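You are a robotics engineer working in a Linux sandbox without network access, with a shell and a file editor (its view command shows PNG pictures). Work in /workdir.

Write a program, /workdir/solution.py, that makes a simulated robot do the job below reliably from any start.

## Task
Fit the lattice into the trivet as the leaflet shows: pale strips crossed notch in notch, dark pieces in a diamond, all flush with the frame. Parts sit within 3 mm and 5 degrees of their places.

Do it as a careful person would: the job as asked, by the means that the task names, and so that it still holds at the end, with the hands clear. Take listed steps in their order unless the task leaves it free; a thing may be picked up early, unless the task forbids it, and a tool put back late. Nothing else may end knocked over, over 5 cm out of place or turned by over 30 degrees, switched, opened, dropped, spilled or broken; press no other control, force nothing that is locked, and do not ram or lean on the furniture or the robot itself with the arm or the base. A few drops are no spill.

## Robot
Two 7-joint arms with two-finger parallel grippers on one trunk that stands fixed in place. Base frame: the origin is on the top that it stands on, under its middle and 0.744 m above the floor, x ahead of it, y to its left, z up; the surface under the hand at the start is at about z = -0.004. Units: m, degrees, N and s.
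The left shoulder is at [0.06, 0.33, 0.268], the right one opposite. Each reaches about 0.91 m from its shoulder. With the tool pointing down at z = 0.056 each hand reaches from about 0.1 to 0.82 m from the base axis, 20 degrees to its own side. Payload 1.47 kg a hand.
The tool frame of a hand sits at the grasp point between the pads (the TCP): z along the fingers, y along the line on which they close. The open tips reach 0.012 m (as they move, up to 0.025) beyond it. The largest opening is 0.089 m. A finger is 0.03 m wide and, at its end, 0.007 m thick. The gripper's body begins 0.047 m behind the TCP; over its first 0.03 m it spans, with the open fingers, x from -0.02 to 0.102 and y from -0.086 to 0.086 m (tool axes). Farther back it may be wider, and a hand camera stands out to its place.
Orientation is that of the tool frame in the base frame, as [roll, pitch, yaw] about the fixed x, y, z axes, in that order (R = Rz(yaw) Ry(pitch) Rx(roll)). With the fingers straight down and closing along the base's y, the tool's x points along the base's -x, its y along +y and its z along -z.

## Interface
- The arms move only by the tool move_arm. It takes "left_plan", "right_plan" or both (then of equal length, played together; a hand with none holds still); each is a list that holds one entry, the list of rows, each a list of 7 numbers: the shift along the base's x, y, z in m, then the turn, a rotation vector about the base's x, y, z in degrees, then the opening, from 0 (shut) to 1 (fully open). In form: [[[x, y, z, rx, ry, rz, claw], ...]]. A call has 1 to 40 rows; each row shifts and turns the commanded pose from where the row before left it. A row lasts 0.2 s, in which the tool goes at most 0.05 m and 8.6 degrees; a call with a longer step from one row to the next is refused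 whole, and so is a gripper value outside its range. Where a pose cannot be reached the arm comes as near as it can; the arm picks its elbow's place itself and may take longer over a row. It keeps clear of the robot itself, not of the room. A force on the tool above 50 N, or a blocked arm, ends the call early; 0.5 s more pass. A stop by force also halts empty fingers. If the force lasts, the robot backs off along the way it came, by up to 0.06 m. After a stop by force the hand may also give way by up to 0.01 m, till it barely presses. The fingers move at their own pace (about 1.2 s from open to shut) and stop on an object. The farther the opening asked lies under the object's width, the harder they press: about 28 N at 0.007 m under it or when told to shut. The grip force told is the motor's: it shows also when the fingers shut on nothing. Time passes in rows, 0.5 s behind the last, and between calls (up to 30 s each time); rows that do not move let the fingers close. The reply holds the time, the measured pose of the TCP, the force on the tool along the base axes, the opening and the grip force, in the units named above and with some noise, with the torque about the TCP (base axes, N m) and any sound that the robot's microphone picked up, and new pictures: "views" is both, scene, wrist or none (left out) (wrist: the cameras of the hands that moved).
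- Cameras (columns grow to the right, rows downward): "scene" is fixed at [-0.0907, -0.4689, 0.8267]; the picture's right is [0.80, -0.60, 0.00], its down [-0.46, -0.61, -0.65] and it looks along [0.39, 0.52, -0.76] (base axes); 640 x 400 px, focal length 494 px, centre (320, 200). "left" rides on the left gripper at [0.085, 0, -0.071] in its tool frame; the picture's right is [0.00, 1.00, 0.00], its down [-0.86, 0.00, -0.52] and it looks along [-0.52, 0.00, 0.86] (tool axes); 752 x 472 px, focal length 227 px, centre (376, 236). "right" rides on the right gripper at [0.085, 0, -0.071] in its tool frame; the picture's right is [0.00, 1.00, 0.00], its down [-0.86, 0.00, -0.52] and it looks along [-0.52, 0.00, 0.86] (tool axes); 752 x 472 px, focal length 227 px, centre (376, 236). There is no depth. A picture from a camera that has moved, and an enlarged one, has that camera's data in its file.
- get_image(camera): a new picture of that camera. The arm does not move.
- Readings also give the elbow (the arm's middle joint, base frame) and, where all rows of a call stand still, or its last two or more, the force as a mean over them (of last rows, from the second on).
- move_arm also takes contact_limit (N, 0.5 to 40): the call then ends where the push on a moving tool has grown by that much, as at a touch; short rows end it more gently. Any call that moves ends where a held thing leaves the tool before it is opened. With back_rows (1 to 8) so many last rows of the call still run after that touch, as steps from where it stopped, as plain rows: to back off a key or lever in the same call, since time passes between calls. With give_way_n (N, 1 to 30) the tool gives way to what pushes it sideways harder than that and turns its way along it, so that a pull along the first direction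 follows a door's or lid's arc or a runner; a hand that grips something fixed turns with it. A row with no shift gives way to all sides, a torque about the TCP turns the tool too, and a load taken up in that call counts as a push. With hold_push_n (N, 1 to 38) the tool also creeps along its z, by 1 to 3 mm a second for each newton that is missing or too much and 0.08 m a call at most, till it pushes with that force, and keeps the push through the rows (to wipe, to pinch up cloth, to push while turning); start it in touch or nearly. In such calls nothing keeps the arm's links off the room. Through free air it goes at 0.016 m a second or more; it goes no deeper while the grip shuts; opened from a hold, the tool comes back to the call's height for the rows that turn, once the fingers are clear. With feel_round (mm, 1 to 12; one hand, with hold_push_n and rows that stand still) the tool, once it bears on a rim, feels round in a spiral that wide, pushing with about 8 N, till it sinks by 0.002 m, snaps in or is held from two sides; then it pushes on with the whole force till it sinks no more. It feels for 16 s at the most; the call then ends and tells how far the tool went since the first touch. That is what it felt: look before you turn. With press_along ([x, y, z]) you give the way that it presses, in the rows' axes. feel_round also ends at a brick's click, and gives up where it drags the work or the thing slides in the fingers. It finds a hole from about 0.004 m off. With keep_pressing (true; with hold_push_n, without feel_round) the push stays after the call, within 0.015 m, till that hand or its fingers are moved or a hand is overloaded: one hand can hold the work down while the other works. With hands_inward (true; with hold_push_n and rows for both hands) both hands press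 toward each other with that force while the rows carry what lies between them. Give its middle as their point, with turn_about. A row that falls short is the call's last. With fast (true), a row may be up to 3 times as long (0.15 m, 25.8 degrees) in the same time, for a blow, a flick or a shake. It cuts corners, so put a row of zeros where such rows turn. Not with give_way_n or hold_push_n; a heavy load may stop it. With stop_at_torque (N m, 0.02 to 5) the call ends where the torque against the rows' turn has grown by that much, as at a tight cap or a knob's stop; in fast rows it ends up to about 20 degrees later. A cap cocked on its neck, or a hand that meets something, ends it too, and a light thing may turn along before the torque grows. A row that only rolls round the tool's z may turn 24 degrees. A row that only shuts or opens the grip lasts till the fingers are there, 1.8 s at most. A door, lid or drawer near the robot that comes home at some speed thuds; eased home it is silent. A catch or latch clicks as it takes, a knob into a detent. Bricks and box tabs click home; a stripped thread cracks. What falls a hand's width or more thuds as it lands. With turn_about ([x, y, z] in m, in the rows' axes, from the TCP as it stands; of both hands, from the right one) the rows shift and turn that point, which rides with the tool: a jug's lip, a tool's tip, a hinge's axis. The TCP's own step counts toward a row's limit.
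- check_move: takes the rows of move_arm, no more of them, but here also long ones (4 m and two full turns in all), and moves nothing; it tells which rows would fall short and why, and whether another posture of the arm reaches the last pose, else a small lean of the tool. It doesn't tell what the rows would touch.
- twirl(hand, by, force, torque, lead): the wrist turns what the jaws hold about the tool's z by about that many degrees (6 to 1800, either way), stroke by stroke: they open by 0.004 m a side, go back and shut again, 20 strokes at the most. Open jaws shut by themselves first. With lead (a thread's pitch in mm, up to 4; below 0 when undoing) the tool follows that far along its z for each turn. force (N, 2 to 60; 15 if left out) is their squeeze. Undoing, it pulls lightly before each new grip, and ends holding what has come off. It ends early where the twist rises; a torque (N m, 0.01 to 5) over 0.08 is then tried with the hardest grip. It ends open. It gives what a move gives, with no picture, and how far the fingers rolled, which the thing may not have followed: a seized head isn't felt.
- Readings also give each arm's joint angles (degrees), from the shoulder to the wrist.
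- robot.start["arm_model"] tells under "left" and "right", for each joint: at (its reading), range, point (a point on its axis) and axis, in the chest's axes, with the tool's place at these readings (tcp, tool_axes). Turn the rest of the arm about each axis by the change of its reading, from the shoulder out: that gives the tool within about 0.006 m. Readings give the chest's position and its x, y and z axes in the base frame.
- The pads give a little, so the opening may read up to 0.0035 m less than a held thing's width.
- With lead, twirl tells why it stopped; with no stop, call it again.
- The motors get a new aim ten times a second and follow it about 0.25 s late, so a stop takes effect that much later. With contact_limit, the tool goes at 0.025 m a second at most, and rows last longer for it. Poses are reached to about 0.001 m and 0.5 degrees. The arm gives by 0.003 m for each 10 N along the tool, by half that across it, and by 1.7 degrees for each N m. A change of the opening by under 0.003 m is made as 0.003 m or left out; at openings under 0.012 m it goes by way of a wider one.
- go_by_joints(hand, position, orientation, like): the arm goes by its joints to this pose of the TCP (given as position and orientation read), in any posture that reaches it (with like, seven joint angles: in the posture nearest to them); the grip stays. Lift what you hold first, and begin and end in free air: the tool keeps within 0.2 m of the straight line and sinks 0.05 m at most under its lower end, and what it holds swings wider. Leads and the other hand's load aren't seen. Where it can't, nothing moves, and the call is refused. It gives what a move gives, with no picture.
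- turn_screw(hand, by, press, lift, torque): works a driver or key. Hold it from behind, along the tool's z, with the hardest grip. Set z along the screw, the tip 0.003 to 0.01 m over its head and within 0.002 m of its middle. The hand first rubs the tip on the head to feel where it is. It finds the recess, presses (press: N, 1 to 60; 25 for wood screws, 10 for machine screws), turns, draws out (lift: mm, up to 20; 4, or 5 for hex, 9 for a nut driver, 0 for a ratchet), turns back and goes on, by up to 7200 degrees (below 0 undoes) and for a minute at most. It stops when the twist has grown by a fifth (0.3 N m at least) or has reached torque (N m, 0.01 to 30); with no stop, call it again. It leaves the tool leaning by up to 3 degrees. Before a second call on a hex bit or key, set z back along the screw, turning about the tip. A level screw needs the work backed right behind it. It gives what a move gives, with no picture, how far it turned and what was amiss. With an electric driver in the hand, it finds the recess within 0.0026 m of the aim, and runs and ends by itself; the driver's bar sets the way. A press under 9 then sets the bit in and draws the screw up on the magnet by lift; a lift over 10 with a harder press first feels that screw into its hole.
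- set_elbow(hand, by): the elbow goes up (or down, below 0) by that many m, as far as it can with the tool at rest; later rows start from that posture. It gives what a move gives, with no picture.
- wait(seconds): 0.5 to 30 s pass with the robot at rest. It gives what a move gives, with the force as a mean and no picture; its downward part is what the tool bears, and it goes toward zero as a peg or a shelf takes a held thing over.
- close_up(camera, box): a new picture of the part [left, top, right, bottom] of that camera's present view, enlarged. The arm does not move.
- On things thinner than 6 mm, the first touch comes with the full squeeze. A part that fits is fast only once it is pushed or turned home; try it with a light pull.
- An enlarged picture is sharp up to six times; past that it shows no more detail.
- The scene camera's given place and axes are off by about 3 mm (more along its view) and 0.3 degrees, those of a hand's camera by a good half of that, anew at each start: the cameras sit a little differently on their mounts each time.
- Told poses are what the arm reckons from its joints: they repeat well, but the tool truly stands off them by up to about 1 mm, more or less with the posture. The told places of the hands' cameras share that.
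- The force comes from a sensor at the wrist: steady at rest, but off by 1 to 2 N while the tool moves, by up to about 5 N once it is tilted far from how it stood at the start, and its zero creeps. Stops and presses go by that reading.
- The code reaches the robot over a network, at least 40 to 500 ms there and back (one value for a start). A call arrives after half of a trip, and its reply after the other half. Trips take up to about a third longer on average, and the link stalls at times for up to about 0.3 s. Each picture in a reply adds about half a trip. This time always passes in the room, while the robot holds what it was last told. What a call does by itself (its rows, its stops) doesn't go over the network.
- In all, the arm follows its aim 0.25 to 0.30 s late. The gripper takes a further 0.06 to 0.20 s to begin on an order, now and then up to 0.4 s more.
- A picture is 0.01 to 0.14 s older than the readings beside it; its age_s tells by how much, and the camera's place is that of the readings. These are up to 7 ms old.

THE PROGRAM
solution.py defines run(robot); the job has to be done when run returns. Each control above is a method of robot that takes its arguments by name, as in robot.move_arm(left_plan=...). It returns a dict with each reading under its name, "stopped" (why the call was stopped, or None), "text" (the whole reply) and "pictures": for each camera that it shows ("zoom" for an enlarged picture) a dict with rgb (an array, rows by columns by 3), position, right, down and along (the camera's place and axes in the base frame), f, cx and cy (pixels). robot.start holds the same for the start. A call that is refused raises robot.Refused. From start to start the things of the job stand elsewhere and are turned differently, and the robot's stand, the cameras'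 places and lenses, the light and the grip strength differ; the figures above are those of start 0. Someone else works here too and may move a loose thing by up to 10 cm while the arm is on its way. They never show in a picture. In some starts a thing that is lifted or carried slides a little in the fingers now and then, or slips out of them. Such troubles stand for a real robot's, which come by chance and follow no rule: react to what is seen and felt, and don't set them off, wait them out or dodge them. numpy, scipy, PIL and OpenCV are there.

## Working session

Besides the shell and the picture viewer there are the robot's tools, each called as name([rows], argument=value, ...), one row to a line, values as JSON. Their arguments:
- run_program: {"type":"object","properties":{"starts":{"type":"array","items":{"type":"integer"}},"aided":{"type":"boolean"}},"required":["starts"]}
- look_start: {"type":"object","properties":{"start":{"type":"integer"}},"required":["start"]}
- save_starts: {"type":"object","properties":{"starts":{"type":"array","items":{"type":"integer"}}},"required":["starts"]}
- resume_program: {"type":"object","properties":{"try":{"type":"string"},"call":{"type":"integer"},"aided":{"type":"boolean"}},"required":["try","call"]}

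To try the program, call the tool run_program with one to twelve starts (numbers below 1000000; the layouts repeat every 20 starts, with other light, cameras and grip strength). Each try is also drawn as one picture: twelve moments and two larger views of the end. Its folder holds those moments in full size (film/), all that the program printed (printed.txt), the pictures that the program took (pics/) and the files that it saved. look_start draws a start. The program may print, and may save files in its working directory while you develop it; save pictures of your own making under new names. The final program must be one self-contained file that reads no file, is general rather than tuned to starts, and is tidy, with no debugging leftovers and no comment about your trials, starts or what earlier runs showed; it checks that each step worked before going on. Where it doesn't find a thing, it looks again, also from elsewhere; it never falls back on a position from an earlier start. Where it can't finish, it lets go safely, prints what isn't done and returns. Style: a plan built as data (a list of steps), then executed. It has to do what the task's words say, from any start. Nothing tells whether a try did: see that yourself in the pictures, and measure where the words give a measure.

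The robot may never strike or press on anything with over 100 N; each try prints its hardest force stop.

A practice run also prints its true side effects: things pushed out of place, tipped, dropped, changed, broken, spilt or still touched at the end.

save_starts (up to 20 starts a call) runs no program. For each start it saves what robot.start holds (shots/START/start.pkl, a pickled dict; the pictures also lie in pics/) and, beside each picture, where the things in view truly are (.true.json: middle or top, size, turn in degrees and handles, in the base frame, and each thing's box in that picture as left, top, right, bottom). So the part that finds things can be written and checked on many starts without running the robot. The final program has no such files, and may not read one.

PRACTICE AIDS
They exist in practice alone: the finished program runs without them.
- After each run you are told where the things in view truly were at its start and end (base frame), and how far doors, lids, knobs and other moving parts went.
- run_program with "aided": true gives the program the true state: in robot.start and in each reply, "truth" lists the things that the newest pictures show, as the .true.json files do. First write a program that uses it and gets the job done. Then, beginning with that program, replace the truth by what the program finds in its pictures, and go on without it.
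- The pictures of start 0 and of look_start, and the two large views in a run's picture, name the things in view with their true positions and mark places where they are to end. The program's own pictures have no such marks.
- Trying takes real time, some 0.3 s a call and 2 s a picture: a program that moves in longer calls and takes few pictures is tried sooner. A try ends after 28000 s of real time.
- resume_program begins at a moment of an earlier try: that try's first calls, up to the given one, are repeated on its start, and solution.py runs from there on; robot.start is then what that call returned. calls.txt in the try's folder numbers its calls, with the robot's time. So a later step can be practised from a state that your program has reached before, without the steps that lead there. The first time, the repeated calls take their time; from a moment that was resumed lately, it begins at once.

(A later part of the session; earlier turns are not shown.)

```bash
cd /workdir && cat src/a_head.py src/b_geometry.py src/c_vision.py
```

```text
"""Fits the lattice into the trivet.

Each hand first calibrates its camera on the frame. A part is then found by fitting its
model to pictures, gripped, measured in the fingers, lined up with the frame as the same
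camera sees it, and lowered under a force limit. The parts go in in the leaflet's order.
"""

import itertools
import math
from dataclasses import dataclass

import cv2
import numpy as np
from scipy.spatial import ConvexHull
from scipy.spatial.transform import Rotation

MM = 0.001

# The kit's proportions in mm. Its actual size is measured on the frame.
PITCH = 48.0
THICK = 6.0
HEIGHT = 19.3
STRIP_LENGTH = 195.2
PIECE_LENGTH = 59.0
NOTCH = 6.7
SLOT = (4.75, 6.4)
FRAME_OUTER = 110.35
FRAME_INNER = 93.15
FRAME_HEIGHT = 24.0
BOARD_HALF = (163.0, 421.0)

# The gripper, in m and tool axes.
MAX_OPENING = 0.089
TIP = 0.0246
FINGER_HALF_WIDTH = 0.015
FINGER_THICK = 0.0066
KNUCKLE_THICK = 0.0135
KNUCKLE_ABOVE_TIP = 0.012
CAMERA_AXES = np.array([[0, -0.8558, -0.5173], [1, 0, 0], [0, -0.5173, 0.8558]])
SHOULDER = (0.06, 0.33)

UP = np.array([0.0, 0.0, 1.0])
DOWNWARD = np.diag([-1.0, 1.0, -1.0])


class Failed(Exception):
    """A step did not work out."""


# ---------------------------------------------------------------- poses and shapes

def turn(vector):
    """The rotation matrix of a rotation vector in degrees."""
    return Rotation.from_rotvec(vector, degrees=True).as_matrix()


def turn_of(matrix):
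    return Rotation.from_matrix(matrix).as_rotvec(degrees=True)


def pose(axes=np.eye(3), origin=(0, 0, 0)):
    result = np.eye(4)
    result[:3, :3] = axes
    result[:3, 3] = origin
    return result


def shift(x=0.0, y=0.0, z=0.0):
    return pose(origin=(x, y, z))


def spin(x=0.0, y=0.0, z=0.0):
    return pose(turn([x, y, z]))


def nudge(step):
    """The pose of three shifts in mm and three turns in degrees."""
    return pose(turn(step[3:6]), np.asarray(step[:3]) * MM)


def carry(transform, points):
    return np.asarray(points) @ transform[:3, :3].T + transform[:3, 3]


def between(a, b):
    """Pose b in the axes of pose a."""
    return np.linalg.inv(a) @ b


def heading(transform):
    return math.degrees(math.atan2(transform[1, 0], transform[0, 0]))


def lean_and_yaw(axes):
    """Splits a tool's turn from pointing down into a yaw and then a lean."""
    back = -axes[:, 2]
    axis = np.cross(UP, back)
    size = np.linalg.norm(axis)
    lean = axis * math.degrees(math.atan2(size, back[2])) / max(size, 1e-9)
    return lean, heading(turn(-lean) @ axes @ DOWNWARD)


def pointing_down(origin, yaw):
    return pose(turn(UP * yaw) @ DOWNWARD, origin)


def box(xs, ys, zs):
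    return np.array(list(itertools.product(xs, ys, zs)), float)


def edge_samples(a, b):
    """Points along an edge, more densely on a short one."""
    count = math.ceil(2 * math.sqrt(np.linalg.norm(b - a) / MM))
    return a + np.outer((np.arange(count) + 0.5) / count, b - a)


class Solid:
    """A union of convex lumps, with points on its edges and the faces that meet there."""

    def __init__(self, lumps):
        self.lumps = lumps
        hulls = [ConvexHull(lump) for lump in lumps]
        self.planes = [np.unique(hull.equations.round(7), axis=0) for hull in hulls]
        rows = []
        for index, hull in enumerate(hulls):
            for face, neighbours in enumerate(hull.neighbors):
                for other in neighbours[neighbours > face]:
                    normals = hull.equations[[face, other], :3]
                    if normals[0] @ normals[1] > 0.999:
                        continue
                    a, b = hull.points[np.intersect1d(hull.simplices[face], hull.simplices[other])]
                    along = (b - a) / np.linalg.norm(b - a)
                    rows += [(p, along, *normals) for p in edge_samples(a, b) if not self.holds(p, index)]
        self.points, self.along, self.face_a, self.face_b = np.array(rows).transpose(1, 0, 2)

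    def holds(self, point, but):
        return any((planes[:, :3] @ point + planes[:, 3]).max() < 1e-5
                   for index, planes in enumerate(self.planes) if index != but)

    def hides(self, points, eye):
        """Which of the points lie behind the solid, seen from the eye."""
        hidden = np.zeros(len(points), bool)
        for planes in self.planes:
            start = points @ planes[:, :3].T + planes[:, 3] + 0.1 * MM
            rate = (eye - points) @ planes[:, :3].T
            cut = -start / np.where(np.abs(rate) < 1e-12, 1e-12, rate)
            enters = np.where(rate < 0, cut, 0).max(1)
            leaves = np.where(rate >= 0, cut, 1).min(1)
            hidden |= enters < leaves
        return hidden

    def edges(self, eye, outline_only):
        """The visible edge points, the edges' directions, and the way out of the solid."""
        sight = eye - self.points
        front_a = (sight * self.face_a).sum(1) > 0
        front_b = (sight * self.face_b).sum(1) > 0
        keep = front_a ^ front_b if outline_only else front_a | front_b
        if len(self.lumps) > 1:
            keep[keep] = ~self.hides(self.points[keep], eye)
        return self.points[keep], self.along[keep], (self.face_a + self.face_b)[keep]


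class Rim:
    """The outline of the frame's top face, with its slots."""

    def __init__(self, unit):
        depth, width = SLOT
        path = [(FRAME_INNER, FRAME_INNER)]
        for middle in (PITCH, 0, -PITCH):
            path += [(FRAME_INNER, middle + width / 2), (FRAME_INNER + depth, middle + width / 2),
                     (FRAME_INNER + depth, middle - width / 2), (FRAME_INNER, middle - width / 2)]
        path.append((FRAME_INNER, -FRAME_INNER))
        sides = [((FRAME_OUTER, -FRAME_OUTER), (FRAME_OUTER, FRAME_OUTER)), *zip(path, path[1:])]
        rows = []
        for quarter, side in itertools.product(range(4), sides):
            a, b = (turn(UP * 90 * quarter) @ [*end, 0] * unit for end in side)
            along = (b - a) / np.linalg.norm(b - a)
            rows += [(p, along, np.cross(along, UP)) for p in edge_samples(a, b)]
        self.samples = tuple(np.array(rows).transpose(1, 0, 2))

    def edges(self, eye, outline_only):
        return self.samples


def chamfered_bar(x0, x1, z0, z1, end=1.0, side=0.6, rise=1.0):
    half = THICK / 2
    return np.vstack([box((x0, x1), (-half, half), (z0 + rise, z1 - rise)),
                      box((x0 + end, x1 - end), (side - half, half - side), (z0, z1))])


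def strip_solid(unit):
    """A strip along x with its notches toward +z."""
    cuts = [middle + sign * NOTCH / 2 for middle in (-PITCH, 0, PITCH) for sign in (-1, 1)]
    ends = [-STRIP_LENGTH / 2, *cuts, STRIP_LENGTH / 2]
    teeth = [chamfered_bar(a, b, -HEIGHT / 2, HEIGHT / 2) for a, b in zip(ends[::2], ends[1::2])]
    bridges = [chamfered_bar(a - 2, b + 2, -HEIGHT / 2, 0) for a, b in zip(cuts[::2], cuts[1::2])]
    return Solid([lump * unit for lump in teeth + bridges])


def piece_solid(unit, inset=1.0, rise=1.6):
    """A pointed piece along x, standing on edge."""
    corners = []
    for less, z in ((0, HEIGHT / 2 - rise), (inset, HEIGHT / 2)):
        tip, half = PIECE_LENGTH / 2 - less * math.sqrt(2), THICK / 2 - less
        corners += [box((-tip, tip), (0,), (-z, z)), box((half - tip, tip - half), (-half, half), (-z, z))]
    return Solid([np.vstack(corners) * unit])


def frame_solid(unit):
    """The frame's four walls; the origin is the middle of its top."""
    wall = box((FRAME_INNER, FRAME_OUTER), (-FRAME_OUTER, FRAME_OUTER), (-FRAME_HEIGHT, 0))
    return Solid([wall @ turn(UP * 90 * quarter) * unit for quarter in range(4)])


def gripper_lumps(opening):
    """Rough convex lumps of the gripper in tool axes."""
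    half, xs = opening / 2, (-FINGER_HALF_WIDTH, FINGER_HALF_WIDTH)
    lumps = [box((-0.02, 0.021), (-0.086, 0.086), (-0.06, -0.046))]
    for side in (-1, 1):
        lumps += [box(xs, (side * half, side * (half + FINGER_THICK)), (-0.02, TIP)),
                  box(xs, (side * half, side * (half + KNUCKLE_THICK)), (-0.02, TIP - KNUCKLE_ABOVE_TIP)),
                  np.vstack([box(xs, (side * half, side * (half + 0.021)), (-0.008,)),
                             box(xs, (side * half, side * 0.065), (-0.047,))])]
    return lumps


# ---------------------------------------------------------------- pictures

BRIGHTER = np.array([0.5, 0.7, 0.0])
WARMER = np.array([0.6, 0.0, -1.2])


def camera_axes(picture):
    told = np.column_stack([picture[name] for name in ("right", "down", "along")])
    return Rotation.from_matrix(told).as_matrix()


class View:
    """A picture of a hand's camera, with the pose that the tool had."""

    def __init__(self, picture, hand):
        axes = camera_axes(picture) @ CAMERA_AXES.T
        self.tool = pose(axes, picture["position"] - axes @ hand.told_camera)
        self.hand = hand
        self.focal = picture["f"]
        self.centre = np.array([picture["cx"], picture["cy"]])
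        self.rgb = cv2.GaussianBlur(picture["rgb"].astype(np.float32), (0, 0), 0.8)
        self.free = np.ones(self.rgb.shape[:2], np.uint8)
        for lump in gripper_lumps(hand.width):
            local = carry(np.linalg.inv(hand.mount), lump)
            corners = self.pixels(local).clip(-2e4, 2e4).astype(np.int32)
            cv2.fillConvexPoly(self.free, cv2.convexHull(corners), 0)

    @property
    def camera(self):
        return self.tool @ self.hand.mount

    def pixels(self, local):
        return local[..., :2] / np.maximum(local[..., 2:], 0.005) * self.focal + self.centre

    def project(self, points):
        return self.pixels(carry(np.linalg.inv(self.camera), points))

    def colours(self, pixels):
        where = (pixels - 0.5).astype(np.float32)
        return cv2.remap(self.rgb, where, None, cv2.INTER_LINEAR, borderMode=cv2.BORDER_REPLICATE)

    def shows(self, pixels):
        """Which pixels lie in the picture and beside the gripper."""
        size = np.array(self.free.shape[::-1])
        index = pixels.clip(0, size - 1).astype(int)
        inside = ((pixels > 2) & (pixels < size - 2)).all(-1)
        return inside & (self.free[index[..., 1], index[..., 0]] > 0)


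@dataclass
class Fit:
    """The result of matching a model's edges: its parameters, and how well they matched."""
    step: np.ndarray
    support: float
    seen: int


def visible_edges(view, shape, placed, contrast, hidden):
    """A shape's edge points in a view, with their pixels, outward normals there and depths."""
    eye = np.linalg.inv(placed)[:3, 3]
    points, along, outward = shape.edges(eye, contrast is not None)
    local = carry(placed, points)
    pixels = view.pixels(local)
    tangent = view.pixels(carry(placed, points + along * 1e-4)) - pixels
    normal = tangent[:, ::-1] * [1, -1] / (np.linalg.norm(tangent, axis=1, keepdims=True) + 1e-12)
    away = view.pixels(carry(placed, points + outward * 1e-4)) - pixels
    normal *= np.where((normal * away).sum(1, keepdims=True) < 0, -1, 1)
    keep = view.shows(pixels)
    if hidden is not None:
        keep[keep] = ~hidden(carry(view.camera, local[keep]), view.camera[:3, 3])
    return points[keep], pixels[keep], normal[keep], local[keep, 2]


def match_edges(view, shape, placed, reach, contrast, hidden):
    """Looks across each model edge for an edge in the picture.

    Returns the model points, the normals of the planes of sight through the edges that
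    were found, and which points found one. With a contrast, only a change of colour
    in that sense counts.
    """
    points, pixels, normal, depth = visible_edges(view, shape, placed, contrast, hidden)
    if len(points) == 0:
        return points, points, np.zeros(0, bool)
    span = np.maximum(reach * view.focal / depth, 2.0)[:, None]
    limit = math.ceil(span.max()) + 1
    steps = np.arange(-limit, limit + 0.1, 0.5)
    profile = view.colours(pixels[:, None] + normal[:, None] * steps[:, None])
    change = profile[:, :-4] - profile[:, 4:]
    steps = steps[2:-2]
    strength = np.linalg.norm(change, axis=2) if contrast is None else change @ contrast
    strength /= profile.mean((1, 2))[:, None] + 40
    left, middle, right = strength[:, :-2], strength[:, 1:-1], strength[:, 2:]
    steps = steps[1:-1]
    peaks = (middle >= left) & (middle > right) & (middle > 0.035) & (np.abs(steps) <= span)
    merit = np.where(peaks, np.sqrt(np.abs(middle)) * np.exp(-(steps / span) ** 2), 0)
    pick = np.arange(len(points)), merit.argmax(1)
    bend = np.minimum(left[pick] - 2 * middle[pick] + right[pick], -1e-6)
    offset = steps[pick[1]] + (0.25 * (left[pick] - right[pick]) / bend).clip(-0.25, 0.25)
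    found = pixels + normal * offset[:, None] - view.centre
    planes = np.column_stack([normal, -(normal * found).sum(1) / view.focal])
    return points, planes / np.linalg.norm(planes, axis=1, keepdims=True), merit[pick] > 0


def align(views, shape, place, spread, reaches, contrast=None, hidden=None, start=None):
    """Fits parameters so that the shape's edges fall on those of the views.

    place(step, view) is the shape's pose in that view's camera. The parameters are
    expected within their spread of zero, and edges are sought within each reach (mm) in turn.
    """
    spread = np.maximum(spread, 1e-4)
    step = np.zeros(len(spread)) if start is None else np.array(start, float)
    for reach in reaches:
        matches = [match_edges(view, shape, place(step, view), reach * MM, contrast, hidden) for view in views]

        def misses(trial):
            return np.concatenate([(carry(place(trial, view), points[found]) * planes[found]).sum(1)
                                   for view, (points, planes, found) in zip(views, matches)]) / MM

        noise = max(reach / 3, 0.2)
        slopes = np.column_stack([(misses(step + 0.01 * e) - misses(step)) / 0.01 for e in np.eye(len(step))])
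        for _ in range(4):
            miss = misses(step)
            weighted = slopes.T / (noise ** 2 + miss ** 2) / 2
            step = step - np.linalg.solve(weighted @ slopes + np.diag(spread ** -2),
                                          weighted @ miss + step / spread ** 2)
    seen = sum(len(found) for _, _, found in matches)
    return Fit(step, (np.abs(misses(step)) < 0.6 * reaches[-1]).sum() / max(seen, 1), seen)


def locate(views, shape, guess, spread, reaches, contrast=None, hidden=None):
    """Refines a shape's pose in the base frame; returns it with the fit."""
    fit = align(views, shape, lambda step, view: between(view.camera, guess @ nudge(step)),
                spread, reaches, contrast, hidden)
    return guess @ nudge(fit.step), fit


class Grid:
    """Square cells on a level plane, onto which views are laid."""

    def __init__(self, origin, half, cell):
        self.origin, self.cell = origin, cell
        self.xs, self.ys = (np.arange(-size, size, cell) for size in half)

    def points(self, z=0.0):
        xs, ys = np.meshgrid(self.xs, self.ys, indexing="ij")
        return carry(self.origin, np.stack([xs, ys, np.full_like(xs, z)], -1))

    def pose_at(self, index, yaw, z=0.0):
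        return self.origin @ shift(self.xs[index[0]], self.ys[index[1]], z) @ spin(z=yaw)

    def ruler(self, radius, yaw):
        """Distances along and across a direction for a square patch of cells."""
        count = math.ceil(radius / self.cell)
        xs, ys = np.mgrid[-count:count + 1, -count:count + 1] * self.cell
        cos, sin = math.cos(math.radians(yaw)), math.sin(math.radians(yaw))
        return np.abs(xs * cos + ys * sin), np.abs(ys * cos - xs * sin)


def correlate(image, weights):
    return cv2.filter2D(image.astype(np.float32), -1, weights.astype(np.float32), borderType=cv2.BORDER_CONSTANT)


def warmth(colours):
    return (colours[..., 0] - colours[..., 2]) / (colours[..., 0] + colours[..., 2] + 10)


def spot_frame(view):
    """A first guess of the frame: a wooden square with blue all round it."""
    grid = Grid(shift(0.38, 0, FRAME_HEIGHT * MM), (0.33, 0.45), 0.003)
    pixels = view.project(grid.points())
    wood = ((warmth(view.colours(pixels)) - 0.05) / 0.15).clip(0, 1)
    wood = np.where(view.shows(pixels), wood, 0.5)
    best = (-np.inf, None)
    for yaw in range(-45, 45, 3):
        ring = np.maximum(*grid.ruler(0.21, yaw)) / (FRAME_OUTER * MM)
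        inside, around = (ring > 0.7) & (ring < 1), (ring > 1) & (ring < 1.3)
        score = correlate(wood, inside / inside.sum() - around / around.sum())
        index = np.unravel_index(score.argmax(), score.shape)
        best = max(best, (score[index], grid.pose_at(index, yaw)), key=lambda entry: entry[0])
    return best[1]
```

```bash
cd /workdir && cat src/c_world.py src/d_hand.py src/e_job.py src/zdev.py
```

```text
# ---------------------------------------------------------------- the kit and its loose parts

@dataclass(eq=False)
class Part:
    """A strip or a piece; its pose is in the frame's axes."""
    kind: str
    place: np.ndarray
    support: float = 1.0

    @property
    def upright(self):
        return abs(self.place[2, 2]) > 0.8


class Kit:
    """The models of the kit's parts at the size that was measured."""

    def __init__(self, unit):
        self.unit = unit
        self.rim = Rim(unit)
        self.walls = frame_solid(unit)
        self.solid = {"strip": strip_solid(unit), "piece": piece_solid(unit)}
        self.half_length = {"strip": STRIP_LENGTH / 2 * unit, "piece": PIECE_LENGTH / 2 * unit}
        self.half_height = HEIGHT / 2 * unit
        self.half_thick = THICK / 2 * unit
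        self.board = -FRAME_HEIGHT * unit

    def before_board(self, points, eye):
        """Which points (in the frame's axes) are seen against the bare board."""
        flat = points.reshape(-1, 3)
        rays = flat - eye

        def landing(z):
            return np.abs(eye + rays * ((z - eye[2]) / rays[:, 2:]))[:, :2] / self.unit

        clear = (landing(self.board) < np.array(BOARD_HALF) - 2).all(1)
        for z in np.linspace(self.board, 0, 4):
            clear &= landing(z).max(1) > FRAME_OUTER + 1.5
        return clear.reshape(points.shape[:-1])

    def spine(self, part):
        half = self.half_length[part.kind] - self.half_thick
        return carry(part.place, np.outer(np.linspace(-half, half, round(half / MM)), [1, 0, 0]))

    def overlap(self, part, other):
        """Whether two parts claim the same room."""
        inside = np.abs(carry(np.linalg.inv(other.place), self.spine(part)))
        room = np.array([self.half_length[other.kind], self.half_thick, self.half_height]) + 3 * MM
        return (inside < room).all(1).mean() > 0.3


def wood_on_board(kit, frame, views, grid, height):
    """Per cell, whether all views that could see the board through it see wood instead."""
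    points = grid.points(kit.board + height)
    wood = np.full(points.shape[:2], np.nan)
    for view in views:
        pixels = view.project(carry(frame, points))
        usable = view.shows(pixels) & kit.before_board(points, between(frame, view.camera)[:3, 3])
        if usable.sum() > 500:
            warm = warmth(view.colours(pixels))
            share = ((warm - np.percentile(warm[usable], 35) - 0.07) / 0.12).clip(0, 1)
            wood = np.fmin(wood, np.where(usable, share, np.nan))
    return wood


def bar_peaks(grid, wood, half_length, half_width):
    """Cells and directions at which a bar of that size stands out, best first."""
    filled, outside = np.nan_to_num(wood, nan=0.3), np.nan_to_num(wood, nan=0.0)
    best, best_yaw = np.zeros(wood.shape), np.zeros(wood.shape)
    for yaw in np.arange(0, 180, 0.15 / half_length):
        along, across = grid.ruler(half_length + 0.015, yaw)
        core = (along < half_length - 2 * MM) & (across < half_width - MM)
        sides = (along < half_length) & (np.abs(across - half_width - 4.5 * MM) < 2 * MM)
        ends = (np.abs(along - half_length - 5 * MM) < 3 * MM) & (across < half_width)
        weights = core / core.sum(), 0.55 * sides / sides.sum() + 0.25 * ends / ends.sum()
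        score = correlate(filled, weights[0]) - correlate(outside, weights[1])
        best_yaw[score > best] = yaw
        best = np.maximum(best, score)
    peaks = np.argwhere((best > 0.45) & (best >= cv2.dilate(best, np.ones((7, 7)))))
    return [(index, best_yaw[tuple(index)]) for index in sorted(peaks, key=lambda index: -best[tuple(index)])]


def outline_fit(kit, frame, views, part, spread, reaches):
    """The part after fitting its outline against the board."""
    to_frame = np.linalg.inv(frame)

    def hidden(points, eye):
        return ~kit.before_board(carry(to_frame, points), carry(to_frame, eye))

    found, fit = locate(views, kit.solid[part.kind], frame @ part.place, spread, reaches, WARMER, hidden)
    return Part(part.kind, to_frame @ found, fit.support if fit.seen > 25 else 0.0)


def with_notches_right(kit, frame, views, strip):
    """The strip's pose, turned over if its notches are on the other edge."""
    def gaps(side):
        points = box((-PITCH, 0, PITCH), (0,), (side * (HEIGHT / 2 - 1.5),))[:, None] + box((0, -9, 9), (0,), (0,))
        changes = []
        for view in views:
            pixels = view.project(carry(frame @ strip.place, points * kit.unit))
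            colours = view.colours(pixels)
            change = np.linalg.norm(colours[:, 1:] - colours[:, :1], axis=2).min(1) / colours[:, 1:].mean((1, 2))
            changes += list(change[view.shows(pixels).all(1)])
        return np.median(changes) if changes else 0.0

    if strip.upright:
        top = np.sign(strip.place[2, 2])
        right = (gaps(top) > 0.15) == (top > 0)
    else:
        right = gaps(1) > gaps(-1)
    return strip if right else Part("strip", strip.place @ spin(x=180), strip.support)


def parts_on_board(kit, frame, views, middle, half):
    """The strips and pieces that the views show on the board, within a rectangle."""
    grid = Grid(shift(*middle), half, 1.5 * MM)
    stances = [(kit.half_thick, kit.half_height, np.eye(4), [3, 3, 2, 1, 3, 4]),
               (kit.half_height, kit.half_thick, spin(x=90), [3, 3, 3, 6, 4, 8])]
    woods = [wood_on_board(kit, frame, views, grid, 1.6 * half_height) for _, half_height, _, _ in stances]
    parts = []
    for kind in ("strip", "piece"):
        candidates = []
        for wood, (half_width, half_height, stance, spread) in zip(woods, stances):
            for index, yaw in bar_peaks(grid, wood, kit.half_length[kind], half_width)[:24]:
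                part = Part(kind, grid.pose_at(index, yaw, kit.board + half_height + MM) @ stance)
                if any(kit.overlap(part, other) for other in parts + candidates if other.support > 0.85):
                    continue
                part = outline_fit(kit, frame, views, part, spread, (5, 4, 3, 2))
                if kind == "strip":
                    part = with_notches_right(kit, frame, views, part)
                candidates.append(outline_fit(kit, frame, views, part, spread, (2, 1.5, 1)))
        for part in sorted(candidates, key=lambda part: -part.support):
            if part.support > 0.55 and not any(kit.overlap(part, other) for other in parts):
                parts.append(part)
    return parts


# ---------------------------------------------------------------- a hand

class Dropped(Failed):
    """The part has left the fingers."""


class Hand:
    """One arm with its gripper and camera. It keeps the pose that was last commanded."""

    def __init__(self, robot, side):
        self.robot, self.side = robot, side
        self.sign = 1 if side == "left" else -1
        self.readings = robot.start
        self.aim = self.measured
        self.opening = self.width
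        self.loaded = False
        picture = robot.start["pictures"][side]
        axes = camera_axes(picture) @ CAMERA_AXES.T
        self.told_camera = axes.T @ (picture["position"] - self.aim[:3, 3])
        self.mount = pose(CAMERA_AXES, self.told_camera)
        self.frame = None

    def reading(self, name):
        return np.array(self.readings[f"{self.side}_{name}"], float)

    @property
    def measured(self):
        axes = Rotation.from_euler("xyz", self.reading("orientation"), degrees=True).as_matrix()
        return pose(axes, self.reading("position"))

    @property
    def width(self):
        return float(self.reading("grip_width"))

    def wrist_angle(self, tool):
        """Roughly the last joint's angle at a pose; at +-180 the camera faces the shoulder."""
        outward = math.degrees(math.atan2(self.sign * tool[1, 3] - SHOULDER[1], tool[0, 3] - SHOULDER[0]))
        return (self.sign * lean_and_yaw(tool[:3, :3])[1] - outward) % 360 - 180

    def yaw_change(self, goal):
        """The turn about the vertical toward a pose, taken the way that the wrist can go."""
        change = lean_and_yaw(goal[:3, :3])[1] - lean_and_yaw(self.aim[:3, :3])[1]
        if np.linalg.norm(turn_of(between(self.aim, goal)[:3, :3])) < 20:
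            return (change + 180) % 360 - 180
        wanted = self.sign * (self.wrist_angle(goal) - self.reading("joint angles")[6])
        return change + 360 * round((wanted - change) / 360)

    def play(self, rows, **limits):
        """Sends rows; returns whether all of them ran."""
        for first in range(0, len(rows), 40):
            plan = [[*map(float, row), self.opening / MAX_OPENING] for row in rows[first:first + 40]]
            self.readings = self.robot.move_arm(**{f"{self.side}_plan": [plan]}, **limits)
            stopped = self.readings["stopped"]
            if stopped:
                self.aim = self.measured
            if self.loaded and self.width < THICK * MM / 2:
                self.loaded = False
                raise Dropped("the part slipped out of the fingers")
            if stopped:
                return False
        return True

    def glide(self, goal, pace=0.035, **limits):
        """Moves on a straight line, by at most pace a row; returns whether it arrived."""
        lean, yaw = lean_and_yaw(self.aim[:3, :3])
        tilt, swing = lean_and_yaw(goal[:3, :3])[0] - lean, self.yaw_change(goal)
        way = goal[:3, 3] - self.aim[:3, 3]
        count = math.ceil(max(np.linalg.norm(way) / pace, (abs(swing) + np.linalg.norm(tilt)) / 8, 1))
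        shares = np.linspace(0, 1, count + 1)
        if count > 3 and not limits:
            shares = np.interp(np.arange(count + 3), [0, 1, 2, count, count + 1, count + 2],
                               np.array([0, 0.3, 1, count - 1, count - 0.3, count]) / count)
        axes = [turn(lean + tilt * s) @ turn(UP * (yaw + swing * s)) @ DOWNWARD for s in shares]
        rows = [[*way * share, *turn_of(b @ a.T)] for share, a, b in zip(np.diff(shares), axes, axes[1:])]
        self.aim = goal.copy()
        return self.play(rows, **limits)

    def error(self, goal):
        """How far the measured pose is from a goal, in m and degrees."""
        off = between(goal, self.measured)
        return np.linalg.norm(off[:3, 3]), np.linalg.norm(turn_of(off[:3, :3]))

    def go(self, goal, pace=0.035):
        """Moves through free air and makes sure of having arrived."""
        for _ in range(2):
            self.glide(goal, pace)
            distance, angle = self.error(goal)
            if distance < 2.5 * MM and angle < 1.5:
                return
            self.aim = self.measured
            if self.readings["stopped"]:
                break
        raise Failed(f"the {self.side} hand did not get where it should")

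    def feel(self, goal, force, pace=0.002):
        """Moves slowly till it meets that force; returns whether the way was free."""
        return self.glide(goal, pace, contact_limit=force)

    def set_opening(self, opening):
        self.opening = opening
        self.play([[0] * 6])

    def rest(self):
        """Takes fresh readings at a standstill."""
        self.play([[0] * 6] * 2)

    def view(self, middle=(376, 236), zoom=1.0):
        half = np.array([376, 236]) / zoom
        middle = np.clip(middle, half, [752, 472] - half)
        corners = [float(value) for value in (*(middle - half), *(middle + half))]
        return View(self.robot.close_up(camera=self.side, box=corners)["pictures"]["zoom"], self)

    def view_of(self, points, margin=10):
        """The closest picture that holds these points of the base frame."""
        local = carry(np.linalg.inv(self.measured @ self.mount), points)
        lens = self.robot.start["pictures"][self.side]
        pixels = local[:, :2] / np.maximum(local[:, 2:], 0.01) * lens["f"] + [lens["cx"], lens["cy"]]
        low, high = pixels.min(0).clip(0) - margin, pixels.max(0).clip(None, [752, 472]) + margin
        return self.view((low + high) / 2, float(np.clip(([752, 472] / (high - low)).min(), 1.05, 6)))


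# ---------------------------------------------------------------- the job

LOOK_OPENING = 0.014
OVERLOOKS = ((0.33, 0.0, 0.28), (0.27, 0.08, 0.36), (0.40, -0.08, 0.36))


class Job:
    def __init__(self, robot):
        self.robot = robot
        self.left, self.right = Hand(robot, "left"), Hand(robot, "right")
        self.unit = MM

    def other(self, hand):
        return self.right if hand is self.left else self.left

    def park(self, hand):
        hand.opening = LOOK_OPENING
        hand.go(pointing_down((0.33, hand.sign * 0.42, 0.28), hand.sign * 90))

    def find_frame(self, hand):
        """Finds the frame from high up, and sizes it with a second picture from nearer by."""
        rim = Rim(MM)
        for x, y, z in OVERLOOKS:
            hand.go(pointing_down((x, hand.sign * y, z), 0))
            views = [hand.view((376, 150), 1.4)]
            guess = spot_frame(views[0])

            def place(step, view):
                return between(view.camera, guess @ nudge(step)) @ pose(np.eye(3) * (1 + step[6] / 100))

            fit = align(views, rim, place, [20, 20, 0, 0, 0, 5, 8], (10, 6, 4, 2, 1.5), BRIGHTER)
            if fit.support < 0.5:
                continue
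            hand.go(pointing_down(carry(guess @ nudge(fit.step), (0, 0, 0.17)), 0))
            views.append(hand.view((376, 150), 1.4))
            fit = align(views, rim, place, [20, 20, 20, 0, 0, 5, 8], (8, 5, 3, 2, 1.5), BRIGHTER, start=fit.step)
            print('find', fit.step.round(2), round(fit.support, 2))
            if fit.support > 0.5:
                return guess @ nudge(fit.step), MM * (1 + fit.step[6] / 100), views[1:]
        raise Failed("the frame was not found")

    def calibrate(self, hand):
        """Finds the frame, its size and the camera's true place on the hand."""
        guess, unit, views = self.find_frame(hand)
        for yaw in (0, 90, 180):
            hand.go(guess @ pointing_down((0, 0, 0.08), hand.sign * yaw))
            views.append(hand.view((376, 190), 1.2))

        def mount(step):
            return shift(*step[7:9] * MM) @ pose(turn(step[9:]) @ CAMERA_AXES, hand.told_camera)

        def place(step, view):
            size = pose(np.eye(3) * (1 + step[6] / 100))
            return between(view.tool @ mount(step), guess @ nudge(step)) @ size

        spread = [10, 10, 10, 0, 0, 2, 3, 3, 3, 0.3, 0.3, 0.3]
        fit = align(views, Rim(unit), place, spread, (5, 3, 2, 1, 0.7), BRIGHTER)
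        print('cal', fit.step.round(2), round(fit.support, 2))
        if fit.support < 0.6:
            raise Failed("the frame is not seen clearly")
        self.unit = unit * (1 + fit.step[6] / 100)
        frame = guess @ nudge(fit.step)
        spot = frame @ pointing_down(np.array([-FRAME_OUTER - FRAME_INNER, PITCH, 0]) / 2 * self.unit, hand.sign * 90)
        hand.opening = 0.0
        hand.go(shift(z=TIP + 0.014) @ spot)
        if hand.feel(shift(z=TIP - 0.010) @ spot, 3):
            raise Failed("the frame's rim was not felt")
        rise = hand.measured[2, 3] - TIP - frame[2, 3]
        hand.frame, hand.mount = shift(z=rise) @ frame, shift(z=-rise) @ mount(fit.step)
        print('rise', rise, self.unit, hand.frame[:3, 3], heading(hand.frame))
        hand.opening = LOOK_OPENING
        hand.go(shift(z=TIP + 0.08) @ spot)


def run(robot):
    job = Job(robot)
    job.park(job.right)
    data = {}
    for hand in (job.left, job.right):
        job.calibrate(hand)
        views = []
        for x, y in ((0, 0.0), (-0.09, 0.15), (0.09, 0.15), (0.07, 0.30), (-0.07, 0.30)):
            hand.go(hand.frame @ pointing_down((x, hand.sign * (y + 0.085), 0.21), hand.sign * 90))
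            views.append(hand.view((376, 128), 1.85))
        hand.go(hand.frame @ pointing_down((0, hand.sign * 0.28, 0.08), hand.sign * 90))
        views.append(hand.view((376, 128), 2.5))
        hand.go(hand.frame @ pointing_down((0.06, hand.sign * 0.33, 0.08), hand.sign * 170))
        views.append(hand.view((376, 128), 2.5))
        job.park(hand)

import pickle as _pickle, builtins as _b, time as _time, traceback as _tb
class _Recorder:
    def __init__(self, robot):
        self._robot, self.start, self.Refused, self.log = robot, robot.start, robot.Refused, []
    def __getattr__(self, name):
        def call(**kw):
            try:
                reply = getattr(self._robot, name)(**kw)
            except self.Refused as e:
                self.log.append((name, kw, ('refused', str(e)))); print('REFUSED', name, e); raise
            self.log.append((name, kw, reply))
            if reply.get('stopped') and 'as much as was asked' not in reply['stopped']: print('STOPPED', reply['stopped'])
            return reply
        return call
_run = run
def run(robot):
    rec = _Recorder(robot); out = open('out.txt', 'w')
    globals()['print'] = lambda *a, **k: _b.print(f'[{len(rec.log)}]', *a, file=out, flush=True)
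    try:
        _run(rec)
    except BaseException:
        print(_tb.format_exc()); raise
    finally:
        _pickle.dump((rec.start, rec.log), open('rec.pkl', 'wb')); out.close()
```

```bash
cd /workdir && cat dev/build.py dev/replay.py dev/truth.py dev/mont.py /tmp/t.py
```

```text
import glob,sys
dev='final' not in sys.argv
fs=[f for f in sorted(glob.glob('/workdir/src/*.py')) if not f.endswith('zdev.py')]
s=''.join(open(f).read() for f in fs)
open('/workdir/dev/sol.py','w').write(s)
extra=''.join(open(a).read() for a in sys.argv[1:] if a.endswith('.py'))
open('/workdir/solution.py','w').write(s+extra+(open('/workdir/src/zdev.py').read() if dev else ''))
"""offline replay of a recorded run: replies are handed out in order"""
import pickle,sys,numpy as np,cv2
sys.path.insert(0,'/workdir/dev')
np.set_printoptions(precision=2,suppress=True,linewidth=170)
class End(BaseException): pass
class Fake:
    class Refused(Exception): pass
    def __init__(s,run,stop=None):
        s.start,s.log=pickle.load(open(f'/workdir/runs/{run}/rec.pkl','rb')); s.i=0; s.stop=stop
    def __getattr__(s,name):
        def call(**kw):
            if s.i>=len(s.log) or s.i==s.stop: raise End()
            n,k,r=s.log[s.i]
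            if n!=name: print('DIVERGED at',s.i,n,name); raise End()
            s.i+=1
            return r
        return call
def draw(view,items,sol):
    im=view.rgb.clip(0,255).astype(np.uint8).copy()
    for shape,T,col,*c in items:
        _,px,_,_=sol.visible_edges(view,shape,sol.between(view.camera,T),c[0] if c else None,None)
        for u in px: cv2.circle(im,tuple(((u-0.5)*16).astype(int)),14,col,-1,cv2.LINE_AA,4)
    return im
import json,glob,numpy as np
def truth(i):
    out=[]
    for c in ('scene','left','right'):
        for o in json.load(open(f'/workdir/shots/{i}/pics/000_{c}.true.json'))['things']:
            if not any(p['name']==o['name'] and p['centre']==o['centre'] for p in out): out.append(o)
    return out
import sys
from PIL import Image
def mont(fs,out,cols=2,scale=1.0):
    ims=[Image.open(f).convert('RGB') if isinstance(f,str) else Image.fromarray(f) for f in fs]
    w=int(max(i.width for i in ims)*scale); h=int(max(i.height for i in ims)*scale)
    W=Image.new('RGB',(w*cols,h*((len(ims)+cols-1)//cols)))
    for k,i in enumerate(ims): W.paste(i.resize((int(i.width*scale),int(i.height*scale)),Image.LANCZOS),((k%cols)*w,(k//cols)*h))
    W.save(out)
if __name__=='__main__': mont(sys.argv[4:],sys.argv[1],int(sys.argv[2]),float(sys.argv[3]))
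import sys,time; sys.path.insert(0,'/workdir/dev')
from replay import *; import sol; from mont import mont; from truth import truth
from sol import *
views=[]
old=sol.View.__init__
def init(s,*a): old(s,*a); views.append(s)
sol.View.__init__=init
sol.print=lambda *a:None
for st,unit in ((4,1.0448e-3),(1,0.9745e-3)):
    views.clear(); sol.run(Fake(f'009_start{st}'))
    kit=Kit(unit); T=truth(st)
    for V,sg in ((views[5:12],1),(views[17:24],-1)):
        fr=V[0].hand.frame; t=time.time()
        parts=parts_on_board(kit,fr,V[:5],(0,sg*0.21),(0.18,0.23)); print('time',round(time.time()-t,1))
        for p in parts:
            W=fr@p.place; o=min(T,key=lambda o:np.linalg.norm(np.array(o['centre'])-W[:3,3]))
            def place(step,view): return between(view.camera,W@nudge(step))@pose(np.diag(1+step[6:9]/np.array([STRIP_LENGTH if p.kind=='strip' else PIECE_LENGTH,THICK,HEIGHT])))
            f=align(V,kit.solid[p.kind],place,[1,1,1,.2,1,1,2,2,2],(1,1,.7,.7),WARMER,lambda P,e:~kit.before_board(carry(np.linalg.inv(fr),P),carry(np.linalg.inv(fr),e)))
            print(p.kind,round(p.support,2),(W[:3,3]-o['centre'])*1e3,round((heading(W)-o['yaw']+90)%180-90,1),'tilt',round(np.degrees(np.arccos(W[2,2])),1),o['tilt'],'z',round((p.place[2,3]-kit.board)/unit,1),'dims',f.step[6:])
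```

```bash
cd /workdir && ls runs/009_start4 runs/009_start4/pics | head -80 && cat shots/4/pics/000_scene.true.json | head -60
```

```text
runs/009_start4:
calls.txt
film
film.png
out.txt
pics
printed.txt
rec.pkl
solution.py

runs/009_start4/pics:
000_left.json
000_left.png
000_right.json
000_right.png
000_scene.json
000_scene.png
004_zoom.json
004_zoom.png
006_zoom.json
006_zoom.png
009_zoom.json
009_zoom.png
011_zoom.json
011_zoom.png
014_zoom.json
014_zoom.png
020_zoom.json
020_zoom.png
023_zoom.json
023_zoom.png
025_zoom.json
025_zoom.png
028_zoom.json
028_zoom.png
030_zoom.json
030_zoom.png
033_zoom.json
033_zoom.png
035_zoom.json
035_zoom.png
039_zoom.json
039_zoom.png
042_zoom.json
042_zoom.png
044_zoom.json
044_zoom.png
047_zoom.json
047_zoom.png
049_zoom.json
049_zoom.png
056_zoom.json
056_zoom.png
058_zoom.json
058_zoom.png
061_zoom.json
061_zoom.png
063_zoom.json
063_zoom.png
066_zoom.json
066_zoom.png
068_zoom.json
068_zoom.png
071_zoom.json
071_zoom.png
{"time_s": 0.0, "things": [{"name": "notched strip", "centre": [0.355, 0.236, 0.019], "size": [0.203, 0.006, 0.02], "yaw": 6.0, "tilt": 0, "foot_top_z": [0.009, 0.029], "box": [218, 157, 224, 262]}, {"name": "notched strip", "centre": [0.344, 0.338, 0.019], "size": [0.203, 0.006, 0.02], "yaw": 6.0, "tilt": 180, "foot_top_z": [0.009, 0.029], "box": [163, 160, 171, 266]}, {"name": "notched strip", "centre": [0.351, 0.27, 0.019], "size": [0.203, 0.006, 0.02], "yaw": 6.0, "tilt": 0, "foot_top_z": [0.009, 0.029], "box": [200, 158, 205, 263]}, {"name": "notched strip", "centre": [0.34, 0.371, 0.019], "size": [0.203, 0.006, 0.02], "yaw": 6.0, "tilt": 180, "foot_top_z": [0.009, 0.029], "box": [145, 161, 153, 267]}, {"name": "notched strip", "centre": [0.348, 0.304, 0.019], "size": [0.203, 0.006, 0.02], "yaw": 6.0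, "tilt": 0, "foot_top_z": [0.009, 0.029], "box": [182, 159, 188, 265]}, {"name": "notched strip", "centre": [0.336, 0.405, 0.019], "size": [0.203, 0.006, 0.02], "yaw": 6.0, "tilt": 180, "foot_top_z": [0.009, 0.029], "box": [126, 162, 136, 268]}, {"name": "pointed piece", "centre": [0.492, -0.124, 0.01], "size": [0.061, 0.006, 0.02], "yaw": 55.0, "tilt": 90, "foot_top_z": [0.007, 0.013], "box": [394, 141, 424, 165]}, {"name": "pointed piece", "centre": [0.314, -0.156, 0.015], "size": [0.061, 0.006, 0.02], "yaw": -5.0, "tilt": 92, "foot_top_z": [0.007, 0.024], "box": [418, 224, 433, 257]}, {"name": "pointed piece", "centre": [0.472, -0.312, 0.017], "size": [0.061, 0.006, 0.02], "yaw": 22.0, "tilt": 0, "foot_top_z": [0.007, 0.027], "box": [497, 150, 514, 181]}, {"name": "pointed piece", "centre": [0.535, -0.256, 0.017], "size": [0.061, 0.006, 0.02], "yaw": -125.0, "tilt": 0, "foot_top_z": [0.007, 0.027], "box": [462, 124, 490, 146]}, {"name": "pointed piece", "centre": [0.528, -0.14, 0.01], "size": [0.061, 0.006, 0.02], "yaw": 38.0, "tilt": 90, "foot_top_z": [0.007, 0.013], "box": [404, 123, 430, 151]}, {"name": "pointed piece", "centre": [0.455, -0.162, 0.019], "size": [0.061, 0.006, 0.02], "yaw": 6.0, "tilt": 0, "foot_top_z": [0.009, 0.029], "box": [425, 154, 433, 186]}, {"name": "pointed piece", "centre": [0.384, -0.331, 0.017], "size": [0.061, 0.006, 0.02], "yaw": -70.0, "tilt": 0, "foot_top_z": [0.007, 0.027], "box": [501, 203, 533, 216]}, {"name": "pointed piece", "centre": [0.444, -0.248, 0.019], "size": [0.061, 0.006, 0.02], "yaw": 7.0, "tilt": 3, "foot_top_z": [0.007, 0.031], "box": [469, 168, 478, 194]}, {"name": "lattice frame", "centre": [0.374, 0.062, 0.02], "size": [0.23, 0.23, 0.025], "yaw": -84.0, "tilt": 0, "foot_top_z": [0.007, 0.032], "box": [250, 142, 378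, 267]}, {"name": "lattice trivet leaflet", "centre": [0.661, 0.094, 0.128], "size": [0.42, 0.193, 0.265], "yaw": -84.0, "tilt": 0, "foot_top_z": [-0.005, 0.261], "box": [201, 0, 420, 121]}]}
```

View /workdir/start0/pics/000_scene.png

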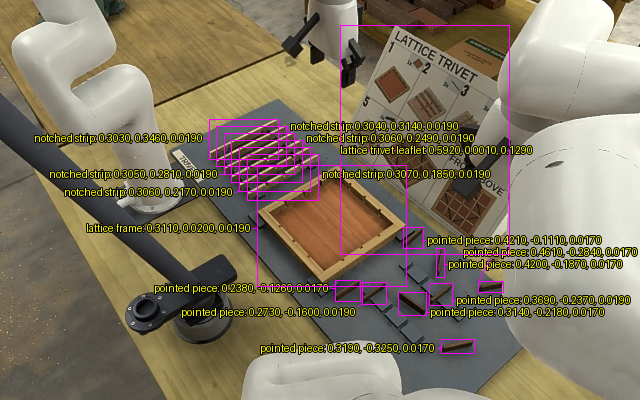

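```bash
cd /workdir && P=runs/009_start4/pics; python3 dev/mont.py /tmp/m.png 2 1.0 $P/023_zoom.png $P/025_zoom.png $P/028_zoom.png $P/030_zoom.png $P/033_zoom.png $P/035_zoom.png
```

```text
(no output)
```

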